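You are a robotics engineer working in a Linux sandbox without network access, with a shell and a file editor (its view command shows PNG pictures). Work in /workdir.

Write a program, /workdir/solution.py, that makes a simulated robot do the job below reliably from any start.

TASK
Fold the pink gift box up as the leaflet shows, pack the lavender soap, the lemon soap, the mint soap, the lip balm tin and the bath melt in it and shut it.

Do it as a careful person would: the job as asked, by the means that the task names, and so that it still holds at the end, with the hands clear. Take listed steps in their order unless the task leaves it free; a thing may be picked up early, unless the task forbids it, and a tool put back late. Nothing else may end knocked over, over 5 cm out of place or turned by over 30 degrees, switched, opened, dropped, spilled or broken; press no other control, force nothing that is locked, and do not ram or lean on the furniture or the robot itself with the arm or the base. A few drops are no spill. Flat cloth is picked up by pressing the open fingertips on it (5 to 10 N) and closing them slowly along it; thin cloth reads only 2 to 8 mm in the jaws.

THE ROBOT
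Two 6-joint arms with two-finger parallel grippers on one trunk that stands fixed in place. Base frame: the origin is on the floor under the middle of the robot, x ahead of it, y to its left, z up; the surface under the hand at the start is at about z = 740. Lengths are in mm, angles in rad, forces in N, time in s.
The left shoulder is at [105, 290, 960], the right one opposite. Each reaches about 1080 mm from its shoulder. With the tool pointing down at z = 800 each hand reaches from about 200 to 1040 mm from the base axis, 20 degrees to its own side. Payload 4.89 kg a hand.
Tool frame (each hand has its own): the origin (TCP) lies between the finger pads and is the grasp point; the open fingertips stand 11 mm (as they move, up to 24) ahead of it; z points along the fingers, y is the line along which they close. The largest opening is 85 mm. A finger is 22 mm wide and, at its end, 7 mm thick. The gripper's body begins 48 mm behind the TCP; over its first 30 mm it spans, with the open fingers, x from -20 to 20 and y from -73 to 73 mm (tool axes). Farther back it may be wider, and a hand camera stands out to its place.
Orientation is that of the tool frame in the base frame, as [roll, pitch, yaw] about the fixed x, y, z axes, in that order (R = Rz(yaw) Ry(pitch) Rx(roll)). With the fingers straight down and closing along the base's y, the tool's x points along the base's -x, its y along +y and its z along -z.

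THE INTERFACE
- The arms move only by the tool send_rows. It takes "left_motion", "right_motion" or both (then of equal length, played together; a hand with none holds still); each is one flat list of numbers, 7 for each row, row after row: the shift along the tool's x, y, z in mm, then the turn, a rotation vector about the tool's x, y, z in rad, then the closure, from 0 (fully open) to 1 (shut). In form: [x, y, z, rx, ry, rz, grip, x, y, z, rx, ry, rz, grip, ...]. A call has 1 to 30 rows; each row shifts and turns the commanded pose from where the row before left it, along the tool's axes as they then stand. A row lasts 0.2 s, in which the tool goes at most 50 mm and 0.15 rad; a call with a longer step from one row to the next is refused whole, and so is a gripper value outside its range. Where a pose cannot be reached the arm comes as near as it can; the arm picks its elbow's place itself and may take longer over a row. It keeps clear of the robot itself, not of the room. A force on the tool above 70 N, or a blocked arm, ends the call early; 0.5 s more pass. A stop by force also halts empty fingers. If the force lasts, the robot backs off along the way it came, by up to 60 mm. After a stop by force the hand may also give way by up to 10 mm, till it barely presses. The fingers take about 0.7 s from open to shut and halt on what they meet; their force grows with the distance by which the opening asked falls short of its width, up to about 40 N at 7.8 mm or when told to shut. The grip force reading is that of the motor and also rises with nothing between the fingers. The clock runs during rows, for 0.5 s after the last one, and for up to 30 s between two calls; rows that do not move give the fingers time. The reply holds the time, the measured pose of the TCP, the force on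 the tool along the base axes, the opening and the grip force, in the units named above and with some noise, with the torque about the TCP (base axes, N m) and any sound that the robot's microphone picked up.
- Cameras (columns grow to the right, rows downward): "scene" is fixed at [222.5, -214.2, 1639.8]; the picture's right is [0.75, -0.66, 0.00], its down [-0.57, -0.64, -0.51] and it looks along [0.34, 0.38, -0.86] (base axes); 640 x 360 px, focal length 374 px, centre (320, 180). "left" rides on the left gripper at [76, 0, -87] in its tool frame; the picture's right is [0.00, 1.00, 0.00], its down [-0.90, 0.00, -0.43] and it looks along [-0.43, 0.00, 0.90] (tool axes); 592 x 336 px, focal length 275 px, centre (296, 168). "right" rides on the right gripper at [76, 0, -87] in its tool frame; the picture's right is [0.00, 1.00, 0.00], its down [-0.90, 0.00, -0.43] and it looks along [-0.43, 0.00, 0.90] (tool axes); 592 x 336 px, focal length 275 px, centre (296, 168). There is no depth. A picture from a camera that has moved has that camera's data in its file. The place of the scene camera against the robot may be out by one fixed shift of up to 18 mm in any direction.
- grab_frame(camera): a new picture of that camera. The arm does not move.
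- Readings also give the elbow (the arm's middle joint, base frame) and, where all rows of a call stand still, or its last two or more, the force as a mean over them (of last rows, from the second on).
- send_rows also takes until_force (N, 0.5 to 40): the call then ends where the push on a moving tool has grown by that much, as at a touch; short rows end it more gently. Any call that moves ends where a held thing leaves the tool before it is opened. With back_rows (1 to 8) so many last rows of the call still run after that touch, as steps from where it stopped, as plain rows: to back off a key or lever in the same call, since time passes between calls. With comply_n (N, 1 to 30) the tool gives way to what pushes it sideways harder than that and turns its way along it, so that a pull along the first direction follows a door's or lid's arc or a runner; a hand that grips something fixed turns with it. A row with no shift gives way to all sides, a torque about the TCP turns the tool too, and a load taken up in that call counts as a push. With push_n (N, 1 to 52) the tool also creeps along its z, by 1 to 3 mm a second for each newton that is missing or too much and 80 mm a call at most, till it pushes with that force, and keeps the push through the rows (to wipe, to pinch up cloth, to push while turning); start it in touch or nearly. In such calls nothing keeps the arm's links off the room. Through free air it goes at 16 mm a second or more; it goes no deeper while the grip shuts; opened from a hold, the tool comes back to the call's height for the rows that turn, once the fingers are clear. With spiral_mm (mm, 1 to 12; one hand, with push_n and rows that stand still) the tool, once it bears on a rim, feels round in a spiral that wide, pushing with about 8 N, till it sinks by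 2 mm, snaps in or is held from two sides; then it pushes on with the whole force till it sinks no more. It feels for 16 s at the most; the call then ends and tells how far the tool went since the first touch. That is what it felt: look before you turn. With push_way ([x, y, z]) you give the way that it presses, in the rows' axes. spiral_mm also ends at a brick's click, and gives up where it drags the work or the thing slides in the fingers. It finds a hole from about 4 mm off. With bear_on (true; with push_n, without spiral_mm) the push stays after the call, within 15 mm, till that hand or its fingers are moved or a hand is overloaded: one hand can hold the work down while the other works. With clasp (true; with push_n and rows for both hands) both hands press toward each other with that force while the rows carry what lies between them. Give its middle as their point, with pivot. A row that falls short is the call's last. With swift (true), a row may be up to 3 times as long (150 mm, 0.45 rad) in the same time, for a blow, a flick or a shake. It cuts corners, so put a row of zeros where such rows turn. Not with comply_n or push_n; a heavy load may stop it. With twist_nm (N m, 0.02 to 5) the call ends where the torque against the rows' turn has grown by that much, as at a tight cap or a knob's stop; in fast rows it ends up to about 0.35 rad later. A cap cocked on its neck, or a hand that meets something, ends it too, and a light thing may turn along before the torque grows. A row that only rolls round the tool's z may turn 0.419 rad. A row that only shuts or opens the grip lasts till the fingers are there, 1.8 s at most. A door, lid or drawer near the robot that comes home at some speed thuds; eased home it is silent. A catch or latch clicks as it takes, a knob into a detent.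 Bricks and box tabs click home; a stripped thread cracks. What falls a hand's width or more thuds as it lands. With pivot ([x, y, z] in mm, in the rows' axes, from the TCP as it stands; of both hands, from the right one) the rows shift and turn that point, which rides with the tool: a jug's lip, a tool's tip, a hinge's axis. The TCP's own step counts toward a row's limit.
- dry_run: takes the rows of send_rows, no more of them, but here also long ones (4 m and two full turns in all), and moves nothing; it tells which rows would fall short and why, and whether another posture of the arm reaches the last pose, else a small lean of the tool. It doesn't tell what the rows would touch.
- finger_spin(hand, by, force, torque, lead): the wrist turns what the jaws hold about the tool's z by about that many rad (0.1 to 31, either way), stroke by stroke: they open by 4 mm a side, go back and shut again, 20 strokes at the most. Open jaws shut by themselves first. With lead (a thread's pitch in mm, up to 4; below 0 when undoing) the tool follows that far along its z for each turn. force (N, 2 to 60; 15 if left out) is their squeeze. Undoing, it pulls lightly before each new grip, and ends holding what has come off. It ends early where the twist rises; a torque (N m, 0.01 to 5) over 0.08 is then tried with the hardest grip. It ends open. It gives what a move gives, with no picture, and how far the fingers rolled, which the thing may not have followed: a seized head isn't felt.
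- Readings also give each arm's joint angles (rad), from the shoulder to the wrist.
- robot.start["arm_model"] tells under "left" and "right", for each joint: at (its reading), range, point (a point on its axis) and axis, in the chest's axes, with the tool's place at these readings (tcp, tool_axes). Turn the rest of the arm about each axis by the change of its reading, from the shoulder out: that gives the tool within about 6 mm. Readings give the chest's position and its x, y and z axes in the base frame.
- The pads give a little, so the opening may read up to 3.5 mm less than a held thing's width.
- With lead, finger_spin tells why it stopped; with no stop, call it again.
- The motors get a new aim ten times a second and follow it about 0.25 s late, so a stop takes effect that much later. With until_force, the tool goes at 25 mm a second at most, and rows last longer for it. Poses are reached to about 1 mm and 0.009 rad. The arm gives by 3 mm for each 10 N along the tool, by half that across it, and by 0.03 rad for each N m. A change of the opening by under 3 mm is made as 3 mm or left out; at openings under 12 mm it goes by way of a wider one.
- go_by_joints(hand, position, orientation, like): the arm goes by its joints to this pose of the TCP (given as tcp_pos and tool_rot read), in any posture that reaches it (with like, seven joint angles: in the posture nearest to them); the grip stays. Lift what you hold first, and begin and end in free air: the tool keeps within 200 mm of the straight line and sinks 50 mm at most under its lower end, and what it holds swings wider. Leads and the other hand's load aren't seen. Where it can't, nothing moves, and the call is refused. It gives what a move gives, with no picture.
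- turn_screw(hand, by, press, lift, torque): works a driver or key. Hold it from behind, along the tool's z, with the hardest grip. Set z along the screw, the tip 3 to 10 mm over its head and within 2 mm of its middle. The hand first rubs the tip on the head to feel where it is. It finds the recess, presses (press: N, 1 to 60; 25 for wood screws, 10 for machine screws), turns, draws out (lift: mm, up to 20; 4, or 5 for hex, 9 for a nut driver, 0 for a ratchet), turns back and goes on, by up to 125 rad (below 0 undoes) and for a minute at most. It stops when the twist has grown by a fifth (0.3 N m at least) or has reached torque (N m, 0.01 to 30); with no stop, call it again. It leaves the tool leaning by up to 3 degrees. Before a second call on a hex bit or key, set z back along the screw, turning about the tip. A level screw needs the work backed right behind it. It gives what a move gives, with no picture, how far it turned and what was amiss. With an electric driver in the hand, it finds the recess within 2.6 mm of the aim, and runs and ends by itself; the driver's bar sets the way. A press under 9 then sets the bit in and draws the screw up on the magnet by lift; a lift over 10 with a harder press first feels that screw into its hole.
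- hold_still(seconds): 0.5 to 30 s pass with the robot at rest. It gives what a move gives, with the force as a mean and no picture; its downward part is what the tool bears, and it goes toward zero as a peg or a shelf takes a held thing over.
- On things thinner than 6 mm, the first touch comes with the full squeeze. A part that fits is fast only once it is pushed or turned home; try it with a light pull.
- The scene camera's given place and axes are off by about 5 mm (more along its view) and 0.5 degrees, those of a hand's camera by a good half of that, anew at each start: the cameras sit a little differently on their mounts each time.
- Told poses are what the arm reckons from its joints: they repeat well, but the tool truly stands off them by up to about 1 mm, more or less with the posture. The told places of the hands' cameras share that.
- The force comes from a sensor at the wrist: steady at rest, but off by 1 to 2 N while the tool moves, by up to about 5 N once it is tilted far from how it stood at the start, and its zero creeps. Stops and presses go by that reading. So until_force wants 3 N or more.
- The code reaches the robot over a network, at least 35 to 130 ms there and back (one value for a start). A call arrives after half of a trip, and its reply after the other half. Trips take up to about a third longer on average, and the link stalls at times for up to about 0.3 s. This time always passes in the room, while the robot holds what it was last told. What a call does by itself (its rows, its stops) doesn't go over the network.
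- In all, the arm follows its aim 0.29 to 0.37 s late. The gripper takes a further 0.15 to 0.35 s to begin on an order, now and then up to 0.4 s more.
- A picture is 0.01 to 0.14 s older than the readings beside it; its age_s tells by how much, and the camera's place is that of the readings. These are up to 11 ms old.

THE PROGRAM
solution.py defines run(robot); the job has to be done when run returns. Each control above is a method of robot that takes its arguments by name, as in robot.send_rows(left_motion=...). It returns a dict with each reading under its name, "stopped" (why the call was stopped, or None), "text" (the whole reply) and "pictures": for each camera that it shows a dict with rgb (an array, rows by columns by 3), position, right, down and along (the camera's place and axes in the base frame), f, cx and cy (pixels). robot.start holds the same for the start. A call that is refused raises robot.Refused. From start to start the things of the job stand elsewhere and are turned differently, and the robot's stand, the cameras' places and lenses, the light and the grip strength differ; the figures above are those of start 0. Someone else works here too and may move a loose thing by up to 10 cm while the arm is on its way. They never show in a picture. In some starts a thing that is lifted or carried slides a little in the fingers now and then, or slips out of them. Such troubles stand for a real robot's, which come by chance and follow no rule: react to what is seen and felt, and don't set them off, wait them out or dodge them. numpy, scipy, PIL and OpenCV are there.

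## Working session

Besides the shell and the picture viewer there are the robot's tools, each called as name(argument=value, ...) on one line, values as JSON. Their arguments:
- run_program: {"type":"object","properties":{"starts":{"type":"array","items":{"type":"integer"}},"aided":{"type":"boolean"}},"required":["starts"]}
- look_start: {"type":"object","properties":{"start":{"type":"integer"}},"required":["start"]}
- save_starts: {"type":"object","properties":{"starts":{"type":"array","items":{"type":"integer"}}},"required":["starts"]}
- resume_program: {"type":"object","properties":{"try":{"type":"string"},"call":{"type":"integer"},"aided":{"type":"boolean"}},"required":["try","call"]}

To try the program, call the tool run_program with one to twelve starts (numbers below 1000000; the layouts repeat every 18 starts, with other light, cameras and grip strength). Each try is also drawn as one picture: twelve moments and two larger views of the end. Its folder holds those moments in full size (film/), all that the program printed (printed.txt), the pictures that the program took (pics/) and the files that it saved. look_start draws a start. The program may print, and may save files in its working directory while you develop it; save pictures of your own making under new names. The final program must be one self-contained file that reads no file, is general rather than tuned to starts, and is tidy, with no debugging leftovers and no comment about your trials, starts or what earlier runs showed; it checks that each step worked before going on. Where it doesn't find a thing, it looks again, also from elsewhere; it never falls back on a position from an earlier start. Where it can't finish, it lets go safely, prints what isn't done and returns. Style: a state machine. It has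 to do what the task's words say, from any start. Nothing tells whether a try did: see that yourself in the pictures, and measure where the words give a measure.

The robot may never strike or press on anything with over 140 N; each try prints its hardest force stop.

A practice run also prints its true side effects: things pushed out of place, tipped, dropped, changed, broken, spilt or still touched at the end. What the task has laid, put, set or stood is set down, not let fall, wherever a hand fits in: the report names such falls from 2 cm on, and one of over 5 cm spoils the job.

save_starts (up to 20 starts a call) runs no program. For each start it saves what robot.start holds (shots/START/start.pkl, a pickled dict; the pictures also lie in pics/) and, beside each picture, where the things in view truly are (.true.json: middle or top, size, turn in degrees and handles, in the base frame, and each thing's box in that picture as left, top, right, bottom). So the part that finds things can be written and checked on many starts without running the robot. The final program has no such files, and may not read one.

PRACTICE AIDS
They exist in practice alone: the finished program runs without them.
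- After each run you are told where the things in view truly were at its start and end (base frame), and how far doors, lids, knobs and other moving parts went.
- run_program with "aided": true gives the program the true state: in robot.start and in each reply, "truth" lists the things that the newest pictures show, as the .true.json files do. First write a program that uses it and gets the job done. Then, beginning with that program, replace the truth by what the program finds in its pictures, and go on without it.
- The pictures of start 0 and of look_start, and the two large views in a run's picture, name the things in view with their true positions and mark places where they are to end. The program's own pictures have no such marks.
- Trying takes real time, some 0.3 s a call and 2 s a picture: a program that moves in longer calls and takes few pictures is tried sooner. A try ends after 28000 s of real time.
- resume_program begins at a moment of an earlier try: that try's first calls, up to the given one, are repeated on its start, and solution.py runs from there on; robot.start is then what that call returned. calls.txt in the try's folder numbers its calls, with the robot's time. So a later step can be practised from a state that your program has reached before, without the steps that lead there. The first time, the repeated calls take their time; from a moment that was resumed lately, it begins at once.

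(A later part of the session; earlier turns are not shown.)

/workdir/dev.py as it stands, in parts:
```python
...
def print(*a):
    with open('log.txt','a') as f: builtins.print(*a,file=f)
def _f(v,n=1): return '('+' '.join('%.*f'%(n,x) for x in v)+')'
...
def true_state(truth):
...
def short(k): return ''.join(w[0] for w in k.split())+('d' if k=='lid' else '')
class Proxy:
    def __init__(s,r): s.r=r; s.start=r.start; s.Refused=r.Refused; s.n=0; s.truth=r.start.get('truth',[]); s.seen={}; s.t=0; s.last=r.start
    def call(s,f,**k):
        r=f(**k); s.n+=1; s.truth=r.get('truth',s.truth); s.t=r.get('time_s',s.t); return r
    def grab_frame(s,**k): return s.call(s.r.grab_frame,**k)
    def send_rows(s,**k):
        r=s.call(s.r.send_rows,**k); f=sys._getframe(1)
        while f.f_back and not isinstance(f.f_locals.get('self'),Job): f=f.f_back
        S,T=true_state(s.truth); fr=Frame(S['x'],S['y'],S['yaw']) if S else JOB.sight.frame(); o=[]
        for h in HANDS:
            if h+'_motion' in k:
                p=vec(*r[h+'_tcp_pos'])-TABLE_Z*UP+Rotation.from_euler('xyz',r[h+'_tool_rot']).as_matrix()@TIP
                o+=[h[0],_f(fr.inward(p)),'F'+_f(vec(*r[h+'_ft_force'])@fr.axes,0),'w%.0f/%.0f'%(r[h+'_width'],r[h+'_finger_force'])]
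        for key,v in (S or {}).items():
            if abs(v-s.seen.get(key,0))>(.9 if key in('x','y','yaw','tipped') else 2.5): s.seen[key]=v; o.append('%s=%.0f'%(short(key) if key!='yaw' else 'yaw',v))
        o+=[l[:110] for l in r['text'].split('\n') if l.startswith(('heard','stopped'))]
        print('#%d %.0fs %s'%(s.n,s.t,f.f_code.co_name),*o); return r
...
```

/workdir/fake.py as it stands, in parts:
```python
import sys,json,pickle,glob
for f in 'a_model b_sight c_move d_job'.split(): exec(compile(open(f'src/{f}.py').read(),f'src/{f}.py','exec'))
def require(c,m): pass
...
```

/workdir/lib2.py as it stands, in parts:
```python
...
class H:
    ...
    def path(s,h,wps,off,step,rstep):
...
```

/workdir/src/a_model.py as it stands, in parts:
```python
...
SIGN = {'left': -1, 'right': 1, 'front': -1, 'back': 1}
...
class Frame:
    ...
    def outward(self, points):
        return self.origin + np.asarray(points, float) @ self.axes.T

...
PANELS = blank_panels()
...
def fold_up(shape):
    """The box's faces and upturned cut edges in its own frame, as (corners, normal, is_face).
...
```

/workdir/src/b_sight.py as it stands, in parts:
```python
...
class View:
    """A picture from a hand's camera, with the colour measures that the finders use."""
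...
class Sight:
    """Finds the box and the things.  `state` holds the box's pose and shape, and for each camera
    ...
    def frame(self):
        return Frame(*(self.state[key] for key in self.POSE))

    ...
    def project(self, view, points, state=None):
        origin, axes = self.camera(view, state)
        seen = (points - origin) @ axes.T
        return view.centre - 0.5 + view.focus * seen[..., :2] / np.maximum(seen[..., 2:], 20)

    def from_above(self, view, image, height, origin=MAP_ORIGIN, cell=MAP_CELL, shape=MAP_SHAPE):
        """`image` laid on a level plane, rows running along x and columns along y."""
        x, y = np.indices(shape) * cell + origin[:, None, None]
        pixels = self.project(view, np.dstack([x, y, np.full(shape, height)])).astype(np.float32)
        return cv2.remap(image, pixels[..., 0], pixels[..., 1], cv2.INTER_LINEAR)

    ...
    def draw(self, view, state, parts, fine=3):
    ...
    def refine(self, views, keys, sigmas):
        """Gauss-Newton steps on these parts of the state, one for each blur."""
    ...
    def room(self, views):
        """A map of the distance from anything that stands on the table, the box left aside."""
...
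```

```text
truly, parts that move: pink gift box front wall turns from 90 (shut) to 0 (open) degrees: -0 at the start, -0 to 0.1 on the way, 0.1 at the end; pink gift box right side turns from 90 (shut) to 0 (open) degrees: 0 at the start, 0 to 159 on the way, 89.9 at the end; pink gift box wall top turns from 90 (shut) to 0 (open) degrees: -0 at the start, -0 to -0 on the way, 0 at the end; pink gift box right front ear turns from 90 (shut) to 0 (open) degrees: -0 at the start, -72.3 to -0 on the way, -37.8 at the end; pink gift box inner wall turns from 90 (shut) to 0 (open) degrees: 0 at the start, 0 to 0 on the way, -0 at the end; pink gift box back wall turns from 90 (shut) to 0 (open) degrees: -0 at the start, -0 to -0 on the way, -0 at the end; pink gift box lid turns from 90 (shut) to 0 (open) degrees: 0 at the start, 0 to 0 on the way, 0 at the end; pink gift box right back ear turns from 90 (shut) to 0 (open) degrees: 0 at the start, -72.3 to 0 on the way, -37.8 at the end

start 8: the program ran to its end; ended at 67 s after 30 calls; force stops 0; side effects: none; picture: runs/026_start8/film.png
truly, at the start (base frame, mm): pink gift box middle [531.0, 132.0, 741.0], turned -97.0 degrees; lavender soap middle [644.0, -142.0, 753.0], turned 147.0 degrees; pink gift box inside top [533.0, 132.0, 743.0], turned -97.0 degrees; lemon soap middle [575.0, -97.0, 753.0], turned 147.0 degrees; mint soap middle [610.0, -196.0, 753.0], turned 147.0 degrees; lip balm tin middle [539.0, -152.0, 753.0], turned 147.0 degrees; bath melt middle [541.0, -228.0, 753.0], turned 147.0 degrees; pink gift box left back ear middle [644.0, 235.0, 741.0], turned to 0.0 degrees (shut 90.0, open 0.0); pink gift box back wall middle [632.0, 120.0, 741.0], turned to -0.0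 degrees (shut 90.0, open 0.0); pink gift box left lid wing middle [742.0, 214.0, 741.0], turned to 0.0 degrees (shut 90.0, open 0.0); pink gift box left side middle [545.0, 247.0, 741.0], turned to 0.0 degrees (shut 90.0, open 0.0); pink gift box lid middle [726.0, 109.0, 741.0], turned to 0.0 degrees (shut 90.0, open 0.0); pink gift box right back ear middle [618.0, 6.0, 741.0], turned to 0.0 degrees (shut 90.0, open 0.0); pink gift box lid flap middle [817.0, 99.0, 741.0], turned to 0.0 degrees (shut 90.0, open 0.0); pink gift box right lid wing middle [717.0, 4.0, 741.0], turned to 0.0 degrees (shut 90.0, open 0.0); pink gift box left front ear middle [443.0, 259.0, 741.0], turned to -0.0 degrees (shut 90.0, open 0.0)
truly, at the end (base frame, mm): pink gift box middle [465.0, 150.0, 742.0], turned -80.0 degrees; lavender soap middle [644.0, -142.0, 753.0], turned 147.0 degrees; pink gift box inside top [466.0, 150.0, 743.0], turned -80.0 degrees; lemon soap middle [575.0, -97.0, 753.0], turned 147.0 degrees; mint soap middle [610.0, -196.0, 753.0], turned 147.0 degrees; lip balm tin middle [539.0, -152.0, 753.0], turned 147.0 degrees; bath melt middle [541.0, -228.0, 753.0], turned 147.0 degrees; pink gift box left side middle [449.0, 240.0, 766.0], turned to 90.0 degrees (shut 90.0, open 0.0); pink gift box left back ear middle [538.0, 273.0, 766.0], turned to -40.3 degrees (shut 90.0, open 0.0); pink gift box right side middle [485.0, 36.0, 742.0], turned to 0.0 degrees (shut 90.0, open 0.0); pink gift box left front ear middle [352.0, 242.0, 766.0], turned to -40.3 degrees (shut 90.0, open 0.0); pink gift box right back ear middle [583.0, 53.0, 742.0], turned to 0.0 degrees (shut 90.0, open 0.0); pink gift box back wall middle [564.0, 167.0, 742.0], turned to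 -0.2 degrees (shut 90.0, open 0.0); pink gift box right front ear middle [384.0, 18.0, 742.0], turned to 0.3 degrees (shut 90.0, open 0.0); pink gift box left lid wing middle [643.0, 288.0, 742.0], turned to 0.0 degrees (shut 90.0, open 0.0); pink gift box front wall middle [366.0, 132.0, 742.0], turned to 0.3 degrees (shut 90.0, open 0.0)
truly, parts that move: pink gift box left back ear turns from 90 (shut) to 0 (open) degrees: 0 at the start, -75.2 to 0 on the way, -40.3 at the end; pink gift box back wall turns from 90 (shut) to 0 (open) degrees: -0 at the start, -0.2 to -0 on the way, -0.2 at the end; pink gift box left lid wing turns from 90 (shut) to 0 (open) degrees: 0 at the start, 0 to 0 on the way, 0 at the end; pink gift box left side turns from 90 (shut) to 0 (open) degrees: 0 at the start, 0 to 159.8 on the way, 90 at the end; pink gift box lid turns from 90 (shut) to 0 (open) degrees: 0 at the start, 0 to 0 on the way, -0 at the end; pink gift box right back ear turns from 90 (shut) to 0 (open) degrees: 0 at the start, 0 to 0 on the way, 0 at the end; pink gift box lid flap turns from 90 (shut) to 0 (open) degrees: 0 at the start, 0 to 0 on the way, 0 at the end; pink gift box right lid wing turns from 90 (shut) to 0 (open) degrees: 0 at the start, 0 to 0 on the way, 0 at the end

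start 9: the program ran to its end; ended at 50 s after 21 calls; force stops 0; side effects: none; picture: runs/026_start9/film.png
truly, at the start (base frame, mm): pink gift box middle [454.0, 233.0, 741.0], turned 14.0 degrees; lavender soap middle [345.0, -61.0, 753.0], turned -72.0 degrees; pink gift box inside top [453.0, 235.0, 743.0], turned 14.0 degrees; lemon soap middle [370.0, -139.0, 753.0], turned -72.0 degrees; mint soap middle [405.0, -41.0, 753.0], turned -72.0 degrees; lip balm tin middle [433.0, -119.0, 753.0], turned -72.0 degrees; bath melt middle [479.0, -59.0, 753.0], turned -72.0 degrees; pink gift box right back ear middle [541.0, 358.0, 741.0], turned to 0.0 degrees (shut 90.0, open 0.0); yellow towel middle [624.0, -374.0, 765.0], its own corners [[664.0, -315.0, 747.0], [724.0, -447.0, 757.0], [620.0, -417.0, 813.0], [540.0, -315.0, 747.0]], 30% lying open; pink gift box right side middle [566.0, 261.0, 741.0], turned to 0.0 degrees (shut 90.0, open 0.0); pink gift box right lid wing middle [507.0, 452.0, 741.0], turned to 0.0 degrees (shut 90.0, open 0.0); small towel tub middle [650.0, -375.0, 762.0], turned -90.0 degrees; gift box leaflet middle [928.0, 307.0, 873.0], turned -94.0 degrees; white treat tray middle [418.0, -79.0, 747.0], turned -72.0 degrees; pink gift box right front ear middle [591.0, 162.0, 741.0], turned to -0.0 degrees (shut 90.0, open 0.0); pink gift box back wall middle [429.0, 331.0, 741.0], turned to -0.0 degrees (shut 90.0, open 0.0)
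truly, at the end (base frame, mm): pink gift box middle [452.0, 233.0, 742.0], turned 14.0 degrees; lavender soap middle [345.0, -61.0, 753.0], turned -72.0 degrees; pink gift box inside top [451.0, 235.0, 743.0], turned 14.0 degrees; lemon soap middle [370.0, -139.0, 753.0], turned -72.0 degrees; mint soap middle [405.0, -41.0, 753.0], turned -72.0 degrees; lip balm tin middle [433.0, -119.0, 753.0], turned -72.0 degrees; bath melt middle [479.0, -59.0, 753.0], turned -72.0 degrees; pink gift box right front ear middle [581.0, 165.0, 766.0], turned to -36.7 degrees (shut 90.0, open 0.0); pink gift box right side middle [541.0, 255.0, 766.0], turned to 90.1 degrees (shut 90.0, open 0.0); pink gift box front wall middle [476.0, 135.0, 742.0], turned to 0.0 degrees (shut 90.0, open 0.0); pink gift box back wall middle [428.0, 331.0, 742.0], turned to -0.0 degrees (shut 90.0, open 0.0); pink gift box wall top middle [483.0, 109.0, 742.0], turned to -0.0 degrees (shut 90.0, open 0.0); pink gift box lid middle [405.0, 424.0, 742.0], turned to 0.0 degrees (shut 90.0, open 0.0); pink gift box left back ear middle [316.0, 303.0, 742.0], turned to 0.0 degrees (shut 90.0, open 0.0); pink gift box inner wall middle [489.0, 82.0, 742.0], turned to -0.0 degrees (shut 90.0, open 0.0); pink gift box left lid wing middle [302.0, 401.0, 742.0], turned to 0.0 degrees (shut 90.0, open 0.0)
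truly, parts that move: pink gift box right back ear turns from 90 (shut) to 0 (open) degrees: 0 at the start, -71 to 0 on the way, -36.7 at the end; pink gift box right side turns from 90 (shut) to 0 (open) degrees: 0 at the start, 0 to 158.6 on the way, 90.1 at the end; pink gift box right lid wing turns from 90 (shut) to 0 (open) degrees: 0 at the start, 0 to 0 on the way, 0 at the end; pink gift box right front ear turns from 90 (shut) to 0 (open) degrees: -0 at the start, -71.1 to -0 on the way, -36.7 at the end; pink gift box back wall turns from 90 (shut) to 0 (open) degrees: -0 at the start, -0 to -0 on the way, -0 at the end; pink gift box front wall turns from 90 (shut) to 0 (open) degrees: -0 at the start, -0 to 0.1 on the way, 0 at the end; pink gift box lid turns from 90 (shut) to 0 (open) degrees: 0 at the start, 0 to 0 on the way, 0 at the end; pink gift box wall top turns from 90 (shut) to 0 (open) degrees: -0 at the start, -0 to -0 on the way, -0 at the end

start 11: the program ran to its end; ended at 64 s after 30 calls; force stops 0; side effects: none; picture: runs/026_start11/film.png
truly, at the start (base frame, mm): pink gift box middle [453.0, 192.0, 741.0], turned -105.0 degrees; lavender soap middle [451.0, -79.0, 753.0], turned -153.0 degrees; pink gift box inside top [455.0, 192.0, 743.0], turned -105.0 degrees; lemon soap middle [377.0, -115.0, 753.0], turned -153.0 degrees; mint soap middle [479.0, -136.0, 753.0], turned -153.0 degrees; lip balm tin middle [406.0, -175.0, 753.0], turned -153.0 degrees; bath melt middle [472.0, -211.0, 753.0], turned -153.0 degrees; yellow towel middle [624.0, -424.0, 765.0], its own corners [[664.0, -364.0, 747.0], [724.0, -497.0, 757.0], [621.0, -466.0, 813.0], [540.0, -364.0, 747.0]], 30% lying open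; pink gift box left back ear middle [579.0, 279.0, 741.0], turned to 0.0 degrees (shut 90.0, open 0.0); small towel tub middle [650.0, -425.0, 762.0], turned -90.0 degrees; pink gift box left lid wing middle [673.0, 244.0, 741.0], turned to 0.0 degrees (shut 90.0, open 0.0); pink gift box back wall middle [551.0, 167.0, 741.0], turned to -0.0 degrees (shut 90.0, open 0.0); pink gift box lid middle [643.0, 143.0, 741.0], turned to 0.0 degrees (shut 90.0, open 0.0); white treat tray middle [444.0, -154.0, 747.0], turned -153.0 degrees; pink gift box left side middle [483.0, 304.0, 741.0], turned to 0.0 degrees (shut 90.0, open 0.0); pink gift box lid flap middle [731.0, 120.0, 741.0], turned to 0.0 degrees (shut 90.0, open 0.0)
truly, at the end (base frame, mm): pink gift box middle [452.0, 195.0, 742.0], turned -100.0 degrees; lavender soap middle [451.0, -79.0, 753.0], turned -153.0 degrees; pink gift box inside top [453.0, 194.0, 743.0], turned -100.0 degrees; lemon soap middle [377.0, -115.0, 753.0], turned -153.0 degrees; mint soap middle [479.0, -136.0, 753.0], turned -153.0 degrees; lip balm tin middle [406.0, -175.0, 753.0], turned -153.0 degrees; bath melt middle [472.0, -211.0, 753.0], turned -153.0 degrees; pink gift box left side middle [468.0, 285.0, 766.0], turned to 89.8 degrees (shut 90.0, open 0.0); pink gift box left back ear middle [563.0, 285.0, 765.0], turned to -40.1 degrees (shut 90.0, open 0.0); pink gift box right side middle [431.0, 81.0, 742.0], turned to 0.0 degrees (shut 90.0, open 0.0); pink gift box left front ear middle [377.0, 320.0, 765.0], turned to -40.1 degrees (shut 90.0, open 0.0); pink gift box right back ear middle [530.0, 63.0, 742.0], turned to 0.0 degrees (shut 90.0, open 0.0); pink gift box right front ear middle [331.0, 99.0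, 742.0], turned to 0.1 degrees (shut 90.0, open 0.0); pink gift box back wall middle [551.0, 177.0, 742.0], turned to -0.0 degrees (shut 90.0, open 0.0); pink gift box front wall middle [353.0, 212.0, 742.0], turned to 0.0 degrees (shut 90.0, open 0.0); pink gift box right lid wing middle [630.0, 56.0, 742.0], turned to 0.0 degrees (shut 90.0, open 0.0)
truly, parts that move: pink gift box left back ear turns from 90 (shut) to 0 (open) degrees: 0 at the start, -75 to 0 on the way, -40.1 at the end; pink gift box left lid wing turns from 90 (shut) to 0 (open) degrees: 0 at the start, 0 to 0 on the way, 0 at the end; pink gift box back wall turns from 90 (shut) to 0 (open) degrees: -0 at the start, -0 to -0 on the way, -0 at the end; pink gift box lid turns from 90 (shut) to 0 (open) degrees: 0 at the start, 0 to 0 on the way, 0 at the end; pink gift box left side turns from 90 (shut) to 0 (open) degrees: 0 at the start, 0 to 159.8 on the way, 89.8 at the end; pink gift box lid flap turns from 90 (shut) to 0 (open) degrees: 0 at the start, 0 to 0 on the way, 0 at the end; pink gift box left front ear turns from 90 (shut) to 0 (open) degrees: -0 at the start, -75 to -0 on the way, -40.1 at the end; pink gift box right back ear turns from 90 (shut) to 0 (open) degrees: 0 at the start, 0 to 0 on the way, 0 at the end

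start 13: the program ran to its end; ended at 46 s after 21 calls; force stops 0; side effects: none; picture: runs/026_start13/film.png
truly, at the start (base frame, mm): pink gift box middle [447.0, 172.0, 741.0], turned -64.0 degrees; lavender soap middle [523.0, -93.0, 753.0], turned 144.0 degrees; pink gift box inside top [448.0, 172.0, 743.0], turned -64.0 degrees; lemon soap middle [457.0, -45.0, 753.0], turned 144.0 degrees; mint soap middle [486.0, -145.0, 753.0], turned 144.0 degrees; lip balm tin middle [417.0, -98.0, 753.0], turned 144.0 degrees; bath melt middle [416.0, -173.0, 753.0], turned 144.0 degrees; yellow towel middle [624.0, -424.0, 765.0], its own corners [[664.0, -365.0, 747.0], [724.0, -497.0, 757.0], [620.0, -467.0, 813.0], [540.0, -365.0, 747.0]], 30% lying open; small towel tub middle [650.0, -425.0, 762.0], turned -90.0 degrees; white treat tray middle [453.0, -121.0, 747.0], turned 144.0 degrees; pink gift box back wall middle [537.0, 216.0, 741.0], turned to -0.0 degrees (shut 90.0, open 0.0); pink gift box lid middle [623.0, 258.0, 741.0], turned to 0.0 degrees (shut 90.0, open 0.0); pink gift box left back ear middle [486.0, 319.0, 741.0], turned to 0.0 degrees (shut 90.0, open 0.0); pink gift box left lid wing middle [579.0, 354.0, 741.0], turned to 0.0 degrees (shut 90.0, open 0.0); pink gift box right lid wing middle [672.0, 165.0, 741.0], turned to 0.0 degrees (shut 90.0, open 0.0); pink gift box right back ear middle [587.0, 112.0, 741.0], turned to 0.0 degrees (shut 90.0, open 0.0)
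truly, at the end (base frame, mm): pink gift box middle [445.0, 174.0, 742.0], turned -64.0 degrees; lavender soap middle [523.0, -93.0, 753.0], turned 144.0 degrees; pink gift box inside top [447.0, 175.0, 743.0], turned -64.0 degrees; lemon soap middle [457.0, -45.0, 753.0], turned 144.0 degrees; mint soap middle [486.0, -145.0, 753.0], turned 144.0 degrees; lip balm tin middle [417.0, -98.0, 753.0], turned 144.0 degrees; bath melt middle [416.0, -173.0, 753.0], turned 144.0 degrees; pink gift box right side middle [486.0, 92.0, 766.0], turned to 91.1 degrees (shut 90.0, open 0.0); pink gift box right back ear middle [578.0, 119.0, 766.0], turned to -38.5 degrees (shut 90.0, open 0.0); pink gift box left side middle [394.0, 278.0, 742.0], turned to 0.0 degrees (shut 90.0, open 0.0); pink gift box right front ear middle [407.0, 33.0, 766.0], turned to -38.5 degrees (shut 90.0, open 0.0); pink gift box left back ear middle [484.0, 322.0, 742.0], turned to 0.0 degrees (shut 90.0, open 0.0); pink gift box back wall middle [536.0, 218.0, 742.0], turned to -0.0 degrees (shut 90.0, open 0.0); pink gift box left front ear middle [302.0, 232.0, 742.0], turned to 0.1 degrees (shut 90.0, open 0.0); pink gift box front wall middle [355.0, 129.0, 742.0], turned to 0.0 degrees (shut 90.0, open 0.0); pink gift box right lid wing middle [671.0, 167.0, 742.0], turned to 0.0 degrees (shut 90.0, open 0.0)
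truly, parts that move: pink gift box back wall turns from 90 (shut) to 0 (open) degrees: -0 at the start, -0 to -0 on the way, -0 at the end; pink gift box lid turns from 90 (shut) to 0 (open) degrees: 0 at the start, 0 to 0 on the way, 0 at the end; pink gift box left back ear turns from 90 (shut) to 0 (open) degrees: 0 at the start, 0 to 0 on the way, 0 at the end; pink gift box left lid wing turns from 90 (shut) to 0 (open) degrees: 0 at the start, 0 to 0 on the way, 0 at the end; pink gift box right lid wing turns from 90 (shut) to 0 (open) degrees: 0 at the start, 0 to 0 on the way, 0 at the end; pink gift box right back ear turns from 90 (shut) to 0 (open) degrees: 0 at the start, -72.4 to 0 on the way, -38.5 at the end; pink gift box left side turns from 90 (shut) to 0 (open) degrees: 0 at the start, 0 to 0 on the way, 0 at the end; pink gift box lid flap turns from 90 (shut) to 0 (open) degrees: 0 at the start, 0 to 0 on the way, 0 at the end

start 16: the program ran to its end; ended at 67 s after 29 calls; force stops 0; side effects: none; picture: runs/026_start16/film.png
truly, at the start (base frame, mm): pink gift box middle [451.0, 358.0, 741.0], turned -82.0 degrees; lavender soap middle [422.0, -78.0, 753.0], turned -16.0 degrees; pink gift box inside top [453.0, 358.0, 743.0], turned -82.0 degrees; lemon soap middle [501.0, -100.0, 753.0], turned -16.0 degrees; mint soap middle [440.0, -16.0, 753.0], turned -16.0 degrees; lip balm tin middle [520.0, -37.0, 753.0], turned -16.0 degrees; bath melt middle [496.0, 34.0, 753.0], turned -16.0 degrees; pink gift box back wall middle [551.0, 371.0, 741.0], turned to -0.0 degrees (shut 90.0, open 0.0); pink gift box lid middle [646.0, 384.0, 741.0], turned to 0.0 degrees (shut 90.0, open 0.0); pink gift box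 right back ear middle [565.0, 257.0, 741.0], turned to 0.0 degrees (shut 90.0, open 0.0); pink gift box right lid wing middle [662.0, 280.0, 741.0], turned to 0.0 degrees (shut 90.0, open 0.0); pink gift box left back ear middle [535.0, 485.0, 741.0], turned to 0.0 degrees (shut 90.0, open 0.0); pink gift box left lid wing middle [635.0, 488.0, 741.0], turned to 0.0 degrees (shut 90.0, open 0.0); pink gift box right side middle [466.0, 243.0, 741.0], turned to 0.0 degrees (shut 90.0, open 0.0); pink gift box lid flap middle [736.0, 396.0, 741.0], turned to 0.0 degrees (shut 90.0, open 0.0); pink gift box left side middle [436.0, 473.0, 741.0], turned to 0.0 degrees (shut 90.0, open 0.0)
truly, at the end (base frame, mm): pink gift box middle [450.0, 329.0, 742.0], turned -100.0 degrees; pink gift box inside top [452.0, 329.0, 743.0], turned -100.0 degrees; lemon soap middle [501.0, -100.0, 753.0], turned -16.0 degrees; lip balm tin middle [520.0, -37.0, 753.0], turned -16.0 degrees; bath melt middle [496.0, 34.0, 753.0], turned -16.0 degrees; pink gift box left side middle [466.0, 419.0, 766.0], turned to 89.9 degrees (shut 90.0, open 0.0); pink gift box left back ear middle [561.0, 421.0, 765.0], turned to -41.3 degrees (shut 90.0, open 0.0); pink gift box right side middle [430.0, 215.0, 742.0], turned to 0.0 degrees (shut 90.0, open 0.0); pink gift box left front ear middle [375.0, 454.0, 765.0], turned to -41.3 degrees (shut 90.0, open 0.0); pink gift box right back ear middle [529.0, 198.0, 742.0], turned to 0.0 degrees (shut 90.0, open 0.0); pink gift box back wall middle [549.0, 312.0, 742.0], turned to -0.0 degrees (shut 90.0, open 0.0); pink gift box right front ear middle [329.0, 233.0, 742.0], turned to 0.1 degrees (shut 90.0, open 0.0); pink gift box left lid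 wing middle [665.0, 398.0, 742.0], turned to 0.0 degrees (shut 90.0, open 0.0); pink gift box front wall middle [351.0, 346.0, 742.0], turned to 0.1 degrees (shut 90.0, open 0.0); pink gift box right lid wing middle [628.0, 191.0, 742.0], turned to 0.0 degrees (shut 90.0, open 0.0); pink gift box wall top middle [324.0, 351.0, 742.0], turned to -0.0 degrees (shut 90.0, open 0.0)
truly, parts that move: pink gift box back wall turns from 90 (shut) to 0 (open) degrees: -0 at the start, -0 to -0 on the way, -0 at the end; pink gift box lid turns from 90 (shut) to 0 (open) degrees: 0 at the start, 0 to 0 on the way, 0 at the end; pink gift box right back ear turns from 90 (shut) to 0 (open) degrees: 0 at the start, 0 to 0 on the way, 0 at the end; pink gift box right lid wing turns from 90 (shut) to 0 (open) degrees: 0 at the start, 0 to 0 on the way, 0 at the end; pink gift box left back ear turns from 90 (shut) to 0 (open) degrees: 0 at the start, -76.4 to 0 on the way, -41.3 at the end; pink gift box left lid wing turns from 90 (shut) to 0 (open) degrees: 0 at the start, 0 to 0 on the way, 0 at the end; pink gift box right side turns from 90 (shut) to 0 (open) degrees: 0 at the start, 0 to 0 on the way, 0 at the end; pink gift box lid flap turns from 90 (shut) to 0 (open) degrees: 0 at the start, 0 to 0 on the way, 0 at the end

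start 17: the program ran to its end; ended at 48 s after 21 calls; force stops 0; side effects: none; picture: runs/026_start17/film.png
truly, at the start (base frame, mm): pink gift box middle [464.0, 258.0, 741.0], turned -29.0 degrees; lavender soap middle [519.0, -266.0, 753.0], turned 62.0 degrees; pink gift box inside top [465.0, 259.0, 743.0], turned -29.0 degrees; lemon soap middle [558.0, -193.0, 753.0], turned 62.0 degrees; mint soap middle [463.0, -236.0, 753.0], turned 62.0 degrees; lip balm tin middle [500.0, -162.0, 753.0], turned 62.0 degrees; bath melt middle [425.0, -171.0, 753.0], turned 62.0 degrees; pink gift box right side middle [566.0, 202.0, 741.0], turned to 0.0 degrees (shut 90.0, open 0.0); pink gift box right front ear middle [516.0, 113.0, 741.0], turned to -0.0 degrees (shut 90.0, open 0.0); pink gift box front wall middle [416.0, 170.0, 741.0], turned to -0.0 degrees (shut 90.0, open 0.0); pink gift box wall top middle [402.0, 146.0, 741.0], turned to -0.0 degrees (shut 90.0, open 0.0); pink gift box right back ear middle [614.0, 290.0, 741.0], turned to 0.0 degrees (shut 90.0, open 0.0); pink gift box inner wall middle [389.0, 122.0, 741.0], turned to 0.0 degrees (shut 90.0, open 0.0); pink gift box back wall middle [513.0, 346.0, 741.0], turned to -0.0 degrees (shut 90.0, open 0.0); white treat tray middle [481.0, -200.0, 747.0], turned 62.0 degrees; pink gift box left side middle [363.0, 314.0, 741.0], turned to 0.0 degrees (shut 90.0, open 0.0)
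truly, at the end (base frame, mm): pink gift box middle [463.0, 259.0, 742.0], turned -29.0 degrees; pink gift box inside top [464.0, 260.0, 743.0], turned -29.0 degrees; pink gift box right side middle [543.0, 215.0, 766.0], turned to 90.6 degrees (shut 90.0, open 0.0); pink gift box right front ear middle [513.0, 122.0, 766.0], turned to -37.7 degrees (shut 90.0, open 0.0); pink gift box left back ear middle [411.0, 402.0, 742.0], turned to 0.0 degrees (shut 90.0, open 0.0); pink gift box right back ear middle [603.0, 290.0, 766.0], turned to -37.7 degrees (shut 90.0, open 0.0); pink gift box left side middle [362.0, 314.0, 742.0], turned to 0.0 degrees (shut 90.0, open 0.0); pink gift box back wall middle [512.0, 347.0, 742.0], turned to 0.0 degrees (shut 90.0, open 0.0); pink gift box left lid wing middle [467.0, 484.0, 742.0], turned to 0.0 degrees (shut 90.0, open 0.0); pink gift box front wall middle [415.0, 170.0, 742.0], turned to 0.0 degrees (shut 90.0, open 0.0); pink gift box wall top middle [402.0, 146.0, 742.0], turned to -0.0 degrees (shut 90.0, open 0.0); pink gift box lid middle [558.0, 431.0, 742.0], turned to -0.0 degrees (shut 90.0, open 0.0); pink gift box inner wall middle [389.0, 123.0, 742.0], turned to -0.0 degrees (shut 90.0, open 0.0); pink gift box left front ear middle [313.0, 225.0, 742.0], turned to 0.0 degrees (shut 90.0, open 0.0); pink gift box right lid wing middle [652.0, 382.0, 742.0], turned to -0.0 degrees (shut 90.0, open 0.0); pink gift box lid flap middle [602.0, 510.0, 741.0], turned to 0.0 degrees (shut 90.0, open 0.0)
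truly, parts that move: pink gift box right side turns from 90 (shut) to 0 (open) degrees: 0 at the start, 0 to 158.8 on the way, 90.6 at the end; pink gift box right front ear turns from 90 (shut) to 0 (open) degrees: -0 at the start, -71.8 to -0 on the way, -37.7 at the end; pink gift box front wall turns from 90 (shut) to 0 (open) degrees: -0 at the start, -0 to -0 on the way, 0 at the end; pink gift box wall top turns from 90 (shut) to 0 (open) degrees: -0 at the start, -0 to -0 on the way, -0 at the end; pink gift box right back ear turns from 90 (shut) to 0 (open) degrees: 0 at the start, -71.8 to 0 on the way, -37.7 at the end; pink gift box inner wall turns from 90 (shut) to 0 (open) degrees: 0 at the start, 0 to 0 on the way, -0 at the end; pink gift box back wall turns from 90 (shut) to 0 (open) degrees: -0 at the start, -0 to -0 on the way, 0 at the end; pink gift box left side turns from 90 (shut) to 0 (open) degrees: 0 at the start, 0 to 0 on the way, 0 at the end
```

```bash
cd /workdir; for s in 0 1 3 5 6 7 8 9 11 13 16 17; do echo "-- $s"; grep -E "TRACK|CALIB|mounts|Setback" runs/026_start$s/log.txt | sed -e 's/cpu [0-9.]*//' -e 's/TRACK/T/;s/CALIBRATE/C/;s/ok=1 //' | tr -s ' ' | tr '\n' '|'; echo; done
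```

```text
-- 0
 T #3 a=0.67 err (-2.4 -2.2 0.7) | T #6 a=0.68 err (0.2 -0.7 0.6) | C #6 a=0.77 err (1.4 -1.7 -0.1) | mounts (9.40 1.10 -8.30 0.39 1.41 -0.29 8.60 -4.53 -5.85 0.76 0.73 -0.29)| T #20 a=0.76 err (1.6 -1.7 -0.3) | T #29 a=0.74 err (0.9 -1.4 -0.5) |
-- 1
 T #3 a=0.75 err (1.2 0.9 0.3) | T #6 ok=0 a=0.56 err (-0.0 -0.3 0.3) OVERRIDE| C #6 ok=0 a=0.59 err (1.5 3.1 -0.5) | mounts (19.88 -10.96 -2.31 1.78 2.17 -0.72 5.26 -4.34 -9.86 0.52 1.07 -0.57)| T #20 a=0.61 err (-0.9 2.9 -0.9) | T #29 a=0.60 err (-1.4 2.7 -1.1) |
-- 3
 T #3 a=0.75 err (2.3 2.4 -0.5) | T #6 a=0.68 err (0.9 -0.6 -0.2) | C #6 a=0.74 err (2.3 3.4 -0.3) | mounts (16.31 -6.44 -8.77 1.07 1.39 0.35 4.91 -3.93 -2.05 0.19 0.83 -0.07)| T #21 a=0.72 err (3.5 3.9 -0.1) rfe=-32/-38 rbe=-44/-38 OVERRIDE|
-- 5
 T #3 a=0.82 err (-0.9 -2.1 -0.0) | T #6 a=0.70 err (-1.6 -0.4 -0.3) | C #6 a=0.80 err (-0.9 0.7 -0.1) | mounts (5.47 -0.51 -2.67 0.50 0.72 0.40 3.23 2.18 -2.38 -0.02 0.50 -0.00)| T #20 a=0.77 err (-1.8 0.4 -0.3) | T #29 a=0.77 err (-1.9 0.2 -0.2) |
-- 6
 T #3 a=0.69 err (-1.2 2.6 0.4) | T #6 a=0.63 err (0.2 -3.6 0.1) | C #6 a=0.76 err (1.4 -3.3 -0.5) | mounts (11.85 3.32 -4.36 0.29 1.63 -0.04 3.38 -3.73 -5.43 1.11 0.80 -0.27)| T #21 a=0.74 err (2.9 -2.6 -0.5) OVERRIDE| T #31 a=0.72 err (3.5 1.1 -0.4) OVERRIDE|
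-- 7
 T #3 a=0.73 err (4.4 5.3 0.1) | T #6 a=0.67 err (3.7 -0.2 -0.5) | C #6 a=0.79 err (4.0 -1.8 -0.2) | mounts (7.04 -1.18 -3.36 0.25 1.56 -0.11 1.52 -0.54 -3.81 -0.05 0.58 -0.05)| T #21 a=0.78 err (5.0 -1.9 -0.1) OVERRIDE| T #30 a=0.76 err (3.5 2.0 -0.2) OVERRIDE|
-- 8
 T #3 a=0.60 err (1.4 3.0 0.7) | T #6 a=0.60 err (-1.3 4.3 0.1) | C #6 a=0.71 err (-1.7 2.8 0.2) | mounts (13.31 -6.10 5.01 0.71 1.72 0.09 9.39 -3.03 -10.08 0.96 0.69 0.61)| T #21 a=0.66 err (-3.3 2.8 -0.2) OVERRIDE| T #30 a=0.65 err (-3.1 2.1 -0.2) OVERRIDE|
-- 9
 T #3 a=0.64 err (-0.9 1.2 0.8) | T #6 a=0.73 err (-3.0 3.9 -0.1) | C #6 a=0.72 err (2.2 -0.4 -1.1) | mounts (12.52 0.96 -3.86 1.07 1.44 -0.72 9.15 5.65 -8.83 -0.97 1.85 -0.16)| T #21 a=0.68 err (3.8 0.0 -1.0) OVERRIDE|
-- 11
 T #3 a=0.74 err (-0.6 0.4 0.2) | T #6 a=0.79 err (-3.1 0.8 -0.0) | C #6 a=0.81 err (-1.2 -1.1 0.2) | mounts (4.31 -0.98 -1.04 0.51 0.62 0.25 4.76 -0.30 -0.64 -0.03 0.11 0.49)| T #21 a=0.78 err (-2.3 -1.4 0.1) | T #30 a=0.78 err (-2.3 -1.7 0.2) |
-- 13
 T #3 a=0.82 err (-0.0 -3.0 0.4) | T #6 a=0.63 err (-0.1 -0.4 0.4) | C #6 a=0.83 err (1.2 -0.7 -0.0) | mounts (6.51 2.50 0.43 0.41 0.66 -0.12 3.77 -0.10 2.24 0.14 0.25 0.02)| T #21 a=0.82 err (2.1 -1.0 0.1) |
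-- 16
 T #3 a=0.75 err (0.7 -3.0 0.4) | T #6 a=0.67 err (3.6 2.1 0.3) | C #6 a=0.78 err (1.3 -0.3 0.1) | mounts (7.70 -2.04 -6.15 0.48 1.19 -0.10 6.99 2.78 0.55 0.22 0.49 -0.21)| T #20 a=0.74 err (0.2 -0.1 -0.3) | T #29 a=0.73 err (-0.4 0.2 -0.2) |
-- 17
 T #3 a=0.63 err (-4.1 0.2 0.8) | T #6 ok=0 a=0.59 err (1.5 4.9 0.7) OVERRIDE| C #6 a=0.81 err (1.3 -1.1 0.1) | mounts (1.85 0.49 5.58 0.55 1.00 -0.10 1.23 -0.30 2.14 0.16 -0.02 -0.04)| T #21 a=0.80 err (2.1 -1.1 0.3) |
```

```bash
cd /workdir && cat > rec.py <<'E'
import json,pickle,time,sys,glob,os
for f in 'a_model b_sight c_move d_job'.split(): exec(compile(open(f'src/{f}.py').read(),f'src/{f}.py','exec'))
_d=open('dev.py').read(); exec(_d[_d.index('def _f('):_d.index('class Proxy')])
def load(run,call,hand):
    j=json.load(open(f'{run}/pics/{call:03d}_{hand}.json')); j['rgb']=cv2.imread(f'{run}/pics/{call:03d}_{hand}.png')[...,::-1]
    v=View(hand,j); v.rgb=j['rgb']; return v
def records(run): return pickle.load(open(f'{run}/records.pkl','rb'))
def overlay(S,v,state=None):
    st=state or S.state; m=(S.draw(v,st,fold_up(st))>.5).astype(np.uint8); im=v.rgb.copy()
    im[(m>0)&(cv2.erode(m,np.ones((3,3)))==0)]=(0,255,0); return im
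def save(ims,cols,name='v/a.png',scale=1):
    ims=list(ims); ims+=[ims[0]*0]*(-len(ims)%cols); M=np.vstack([np.hstack(ims[i:i+cols]) for i in range(0,len(ims),cols)])
    if scale!=1: M=cv2.resize(M,None,fx=scale,fy=scale,interpolation=cv2.INTER_AREA if scale<1 else cv2.INTER_CUBIC)
    cv2.imwrite(name,M[...,::-1])
E
python3 - <<'E'
exec(open('rec.py').read())
ims=[]
for s in (0,1,3,5,6,7,8,9,11,13,16,17):
    run=f'runs/026_start{s}'; R=records(run); r=[x for x in R if x['kind']=='calibrate'][0]; S=Sight(); S.state.update(r['after'])
    V=[load(run,*c) for c in r['calls']]; room=np.load(run+'/room.npy')
    top=np.maximum(*[S.from_above(v,v.rgb,3.) for v in V[:2]]); top[room==0]=(0,255,0)
    ims.append(top[::-1,::-1][20:,60:420])
save(ims,4)
E
```

```text
Traceback (most recent call last):
  File "<stdin>", line 5, in <module>
  File "<string>", line 5, in load
FileNotFoundError: [Errno 2] No such file or directory: 'runs/026_start0/pics/005_left.json'
```

View /workdir/v/a.png

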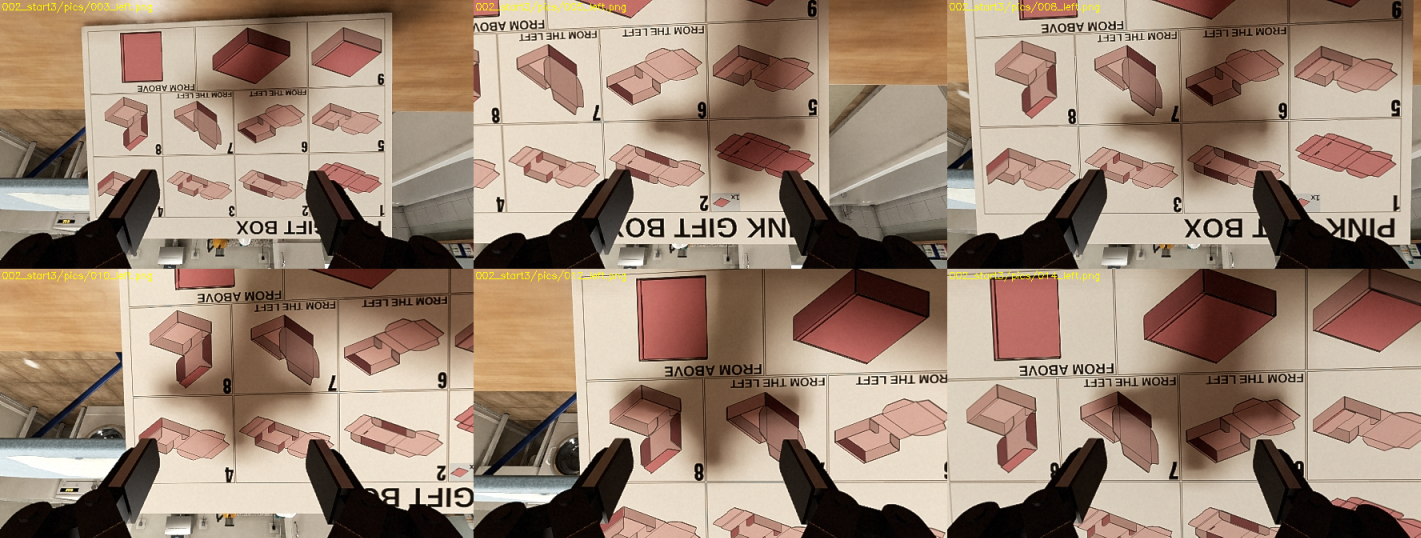

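```bash
cd /workdir && ls runs/026_start0/pics | grep png | tr '\n' ' '; head -8 runs/026_start0/calls.txt; cat runs/026_start0/pics/002_left.json; echo; python3 -c "
import pickle;print([r['calls'] for r in pickle.load(open('runs/026_start0/records.pkl','rb'))])"
```

```text
000_left.png 000_right.png 000_scene.png 002_left.png 003_right.png 006_left.png 007_right.png 025_left.png 026_right.png 038_left.png 039_right.png 1 2.3 s send_rows
2 2.5 s grab_frame
3 2.6 s grab_frame
4 9.8 s send_rows
5 9.9 s grab_frame
6 10.0 s grab_frame
7 14.8 s send_rows
8 18.4 s send_rows
{"position": [473.5, 300.0, 1196.8], "right": [0.002, 1.0, 0.0003], "down": [0.9836, -0.002, 0.1804], "along": [0.1804, -0.0, -0.9836], "f": 275.4, "cx": 296.0, "cy": 168.0, "age_s": 0.042}
[[(2, 'left'), (3, 'right')], [(5, 'left'), (6, 'right')], [(2, 'left'), (3, 'right'), (5, 'left'), (6, 'right')], [(19, 'left'), (20, 'right')], [(28, 'left'), (29, 'right')]]
```

```bash
cd /workdir && python3 - <<'E'
s=open('rec.py').read()
s=s.replace("""    j=json.load(open(f'{run}/pics/{call:03d}_{hand}.json')); j['rgb']=cv2.imread(f'{run}/pics/{call:03d}_{hand}.png')[...,::-1]
""","""    calls=sorted({c for r in records(run) for c,_ in r['calls']}); files=[f for f in sorted(glob.glob(f'{run}/pics/*.png'),key=lambda f:int(os.path.basename(f).split('_')[0])) if '/000_' not in f]
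    f=files[calls.index(call)]; assert hand in f,(f,hand)
    j=json.load(open(f[:-3]+'json')); j['rgb']=cv2.imread(f)[...,::-1]
""").replace("def records(run)","import functools\n@functools.cache\ndef records(run)")
open('rec.py','w').write(s)
E
python3 - <<'E'
exec(open('rec.py').read())
ims=[]
for s in (13,1):
    run=f'runs/026_start{s}'; R=records(run); r=[x for x in R if x['kind']=='calibrate'][0]; S=Sight(); S.state.update(true_state(r['truth'])[0])
    V=[load(run,*c) for c in r['calls']]
    ims+=[overlay(S,v) for v in V]
save([ims[0],ims[1],ims[2],ims[3],ims[6],ims[7]],2,scale=1.3)
E
```

```text
(no output)
```

View /workdir/v/a.png

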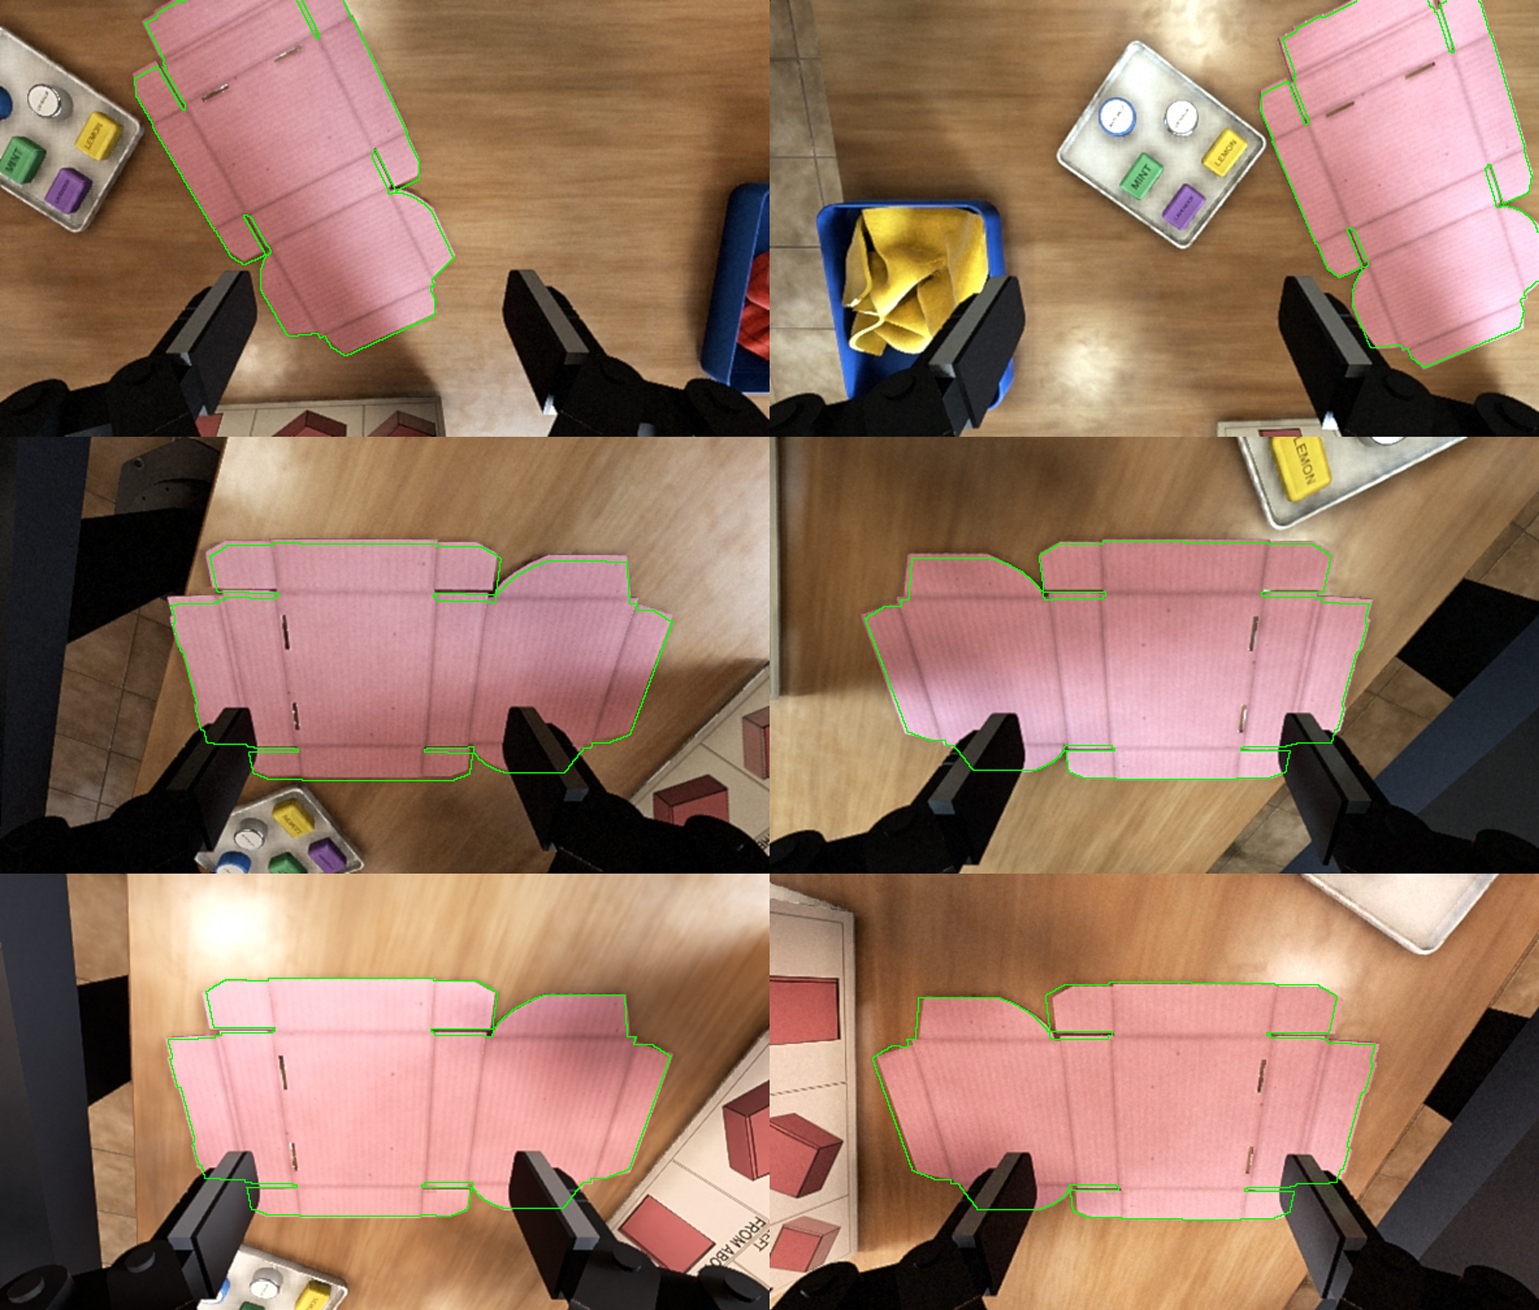

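```bash
cd /workdir && python3 - <<'E'
exec(open('rec.py').read())
acc=0;wt=0;ims=[]
for s in (0,1,3,5,6,7,8,9,11,13,16,17):
    run=f'runs/026_start{s}'; R=records(run); r=[x for x in R if x['kind']=='calibrate'][0]
    for i,c in enumerate(r['calls']):
        v=load(run,*c)
        if s in(1,8,9) and i>=2: ims.append(np.dstack([np.clip((v.magenta+.2)*280,0,255)*v.known]*3).astype(np.uint8))
        if i<2: continue
        S=Sight(); S.state.update(true_state(r['truth'])[0]); S.refine([v],S.POSE,(3,2,1,1))
        u,w=np.meshgrid(np.arange(0,150,.5),np.arange(-190,320,.5),indexing='ij')
        for sg in(1,-1):
            px=S.project(v,S.frame().outward(np.dstack([sg*u,w,u*0+3]))).astype(np.float32)
            g=lambda im:cv2.remap(im,px[...,0],px[...,1],cv2.INTER_CUBIC)
            near=(sg==SIGN[v.hand])
            k=(g(v.known)>.99)*near; acc=acc+g(v.rgb.astype(np.float32))*k[...,None]; wt=wt+k
A=(acc/np.maximum(wt,1e-3)[...,None]).clip(0,255).astype(np.uint8); A=cv2.resize(A,None,fx=1.5,fy=1.5,interpolation=cv2.INTER_CUBIC)
for p in PANELS.values():
    P=np.array([((y+190)*3,x*3) for x,y in p.outline])*16
    cv2.polylines(A,[P.astype(np.int32)],False,(0,255,0),1,shift=4)
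M=cv2.resize(np.vstack([np.hstack(ims[0::2]),np.hstack(ims[1::2])]),(A.shape[1],578),interpolation=cv2.INTER_AREA)
cv2.imwrite('v/a.png',np.vstack([A,M])[...,::-1])
E
```

```text
(no output)
```

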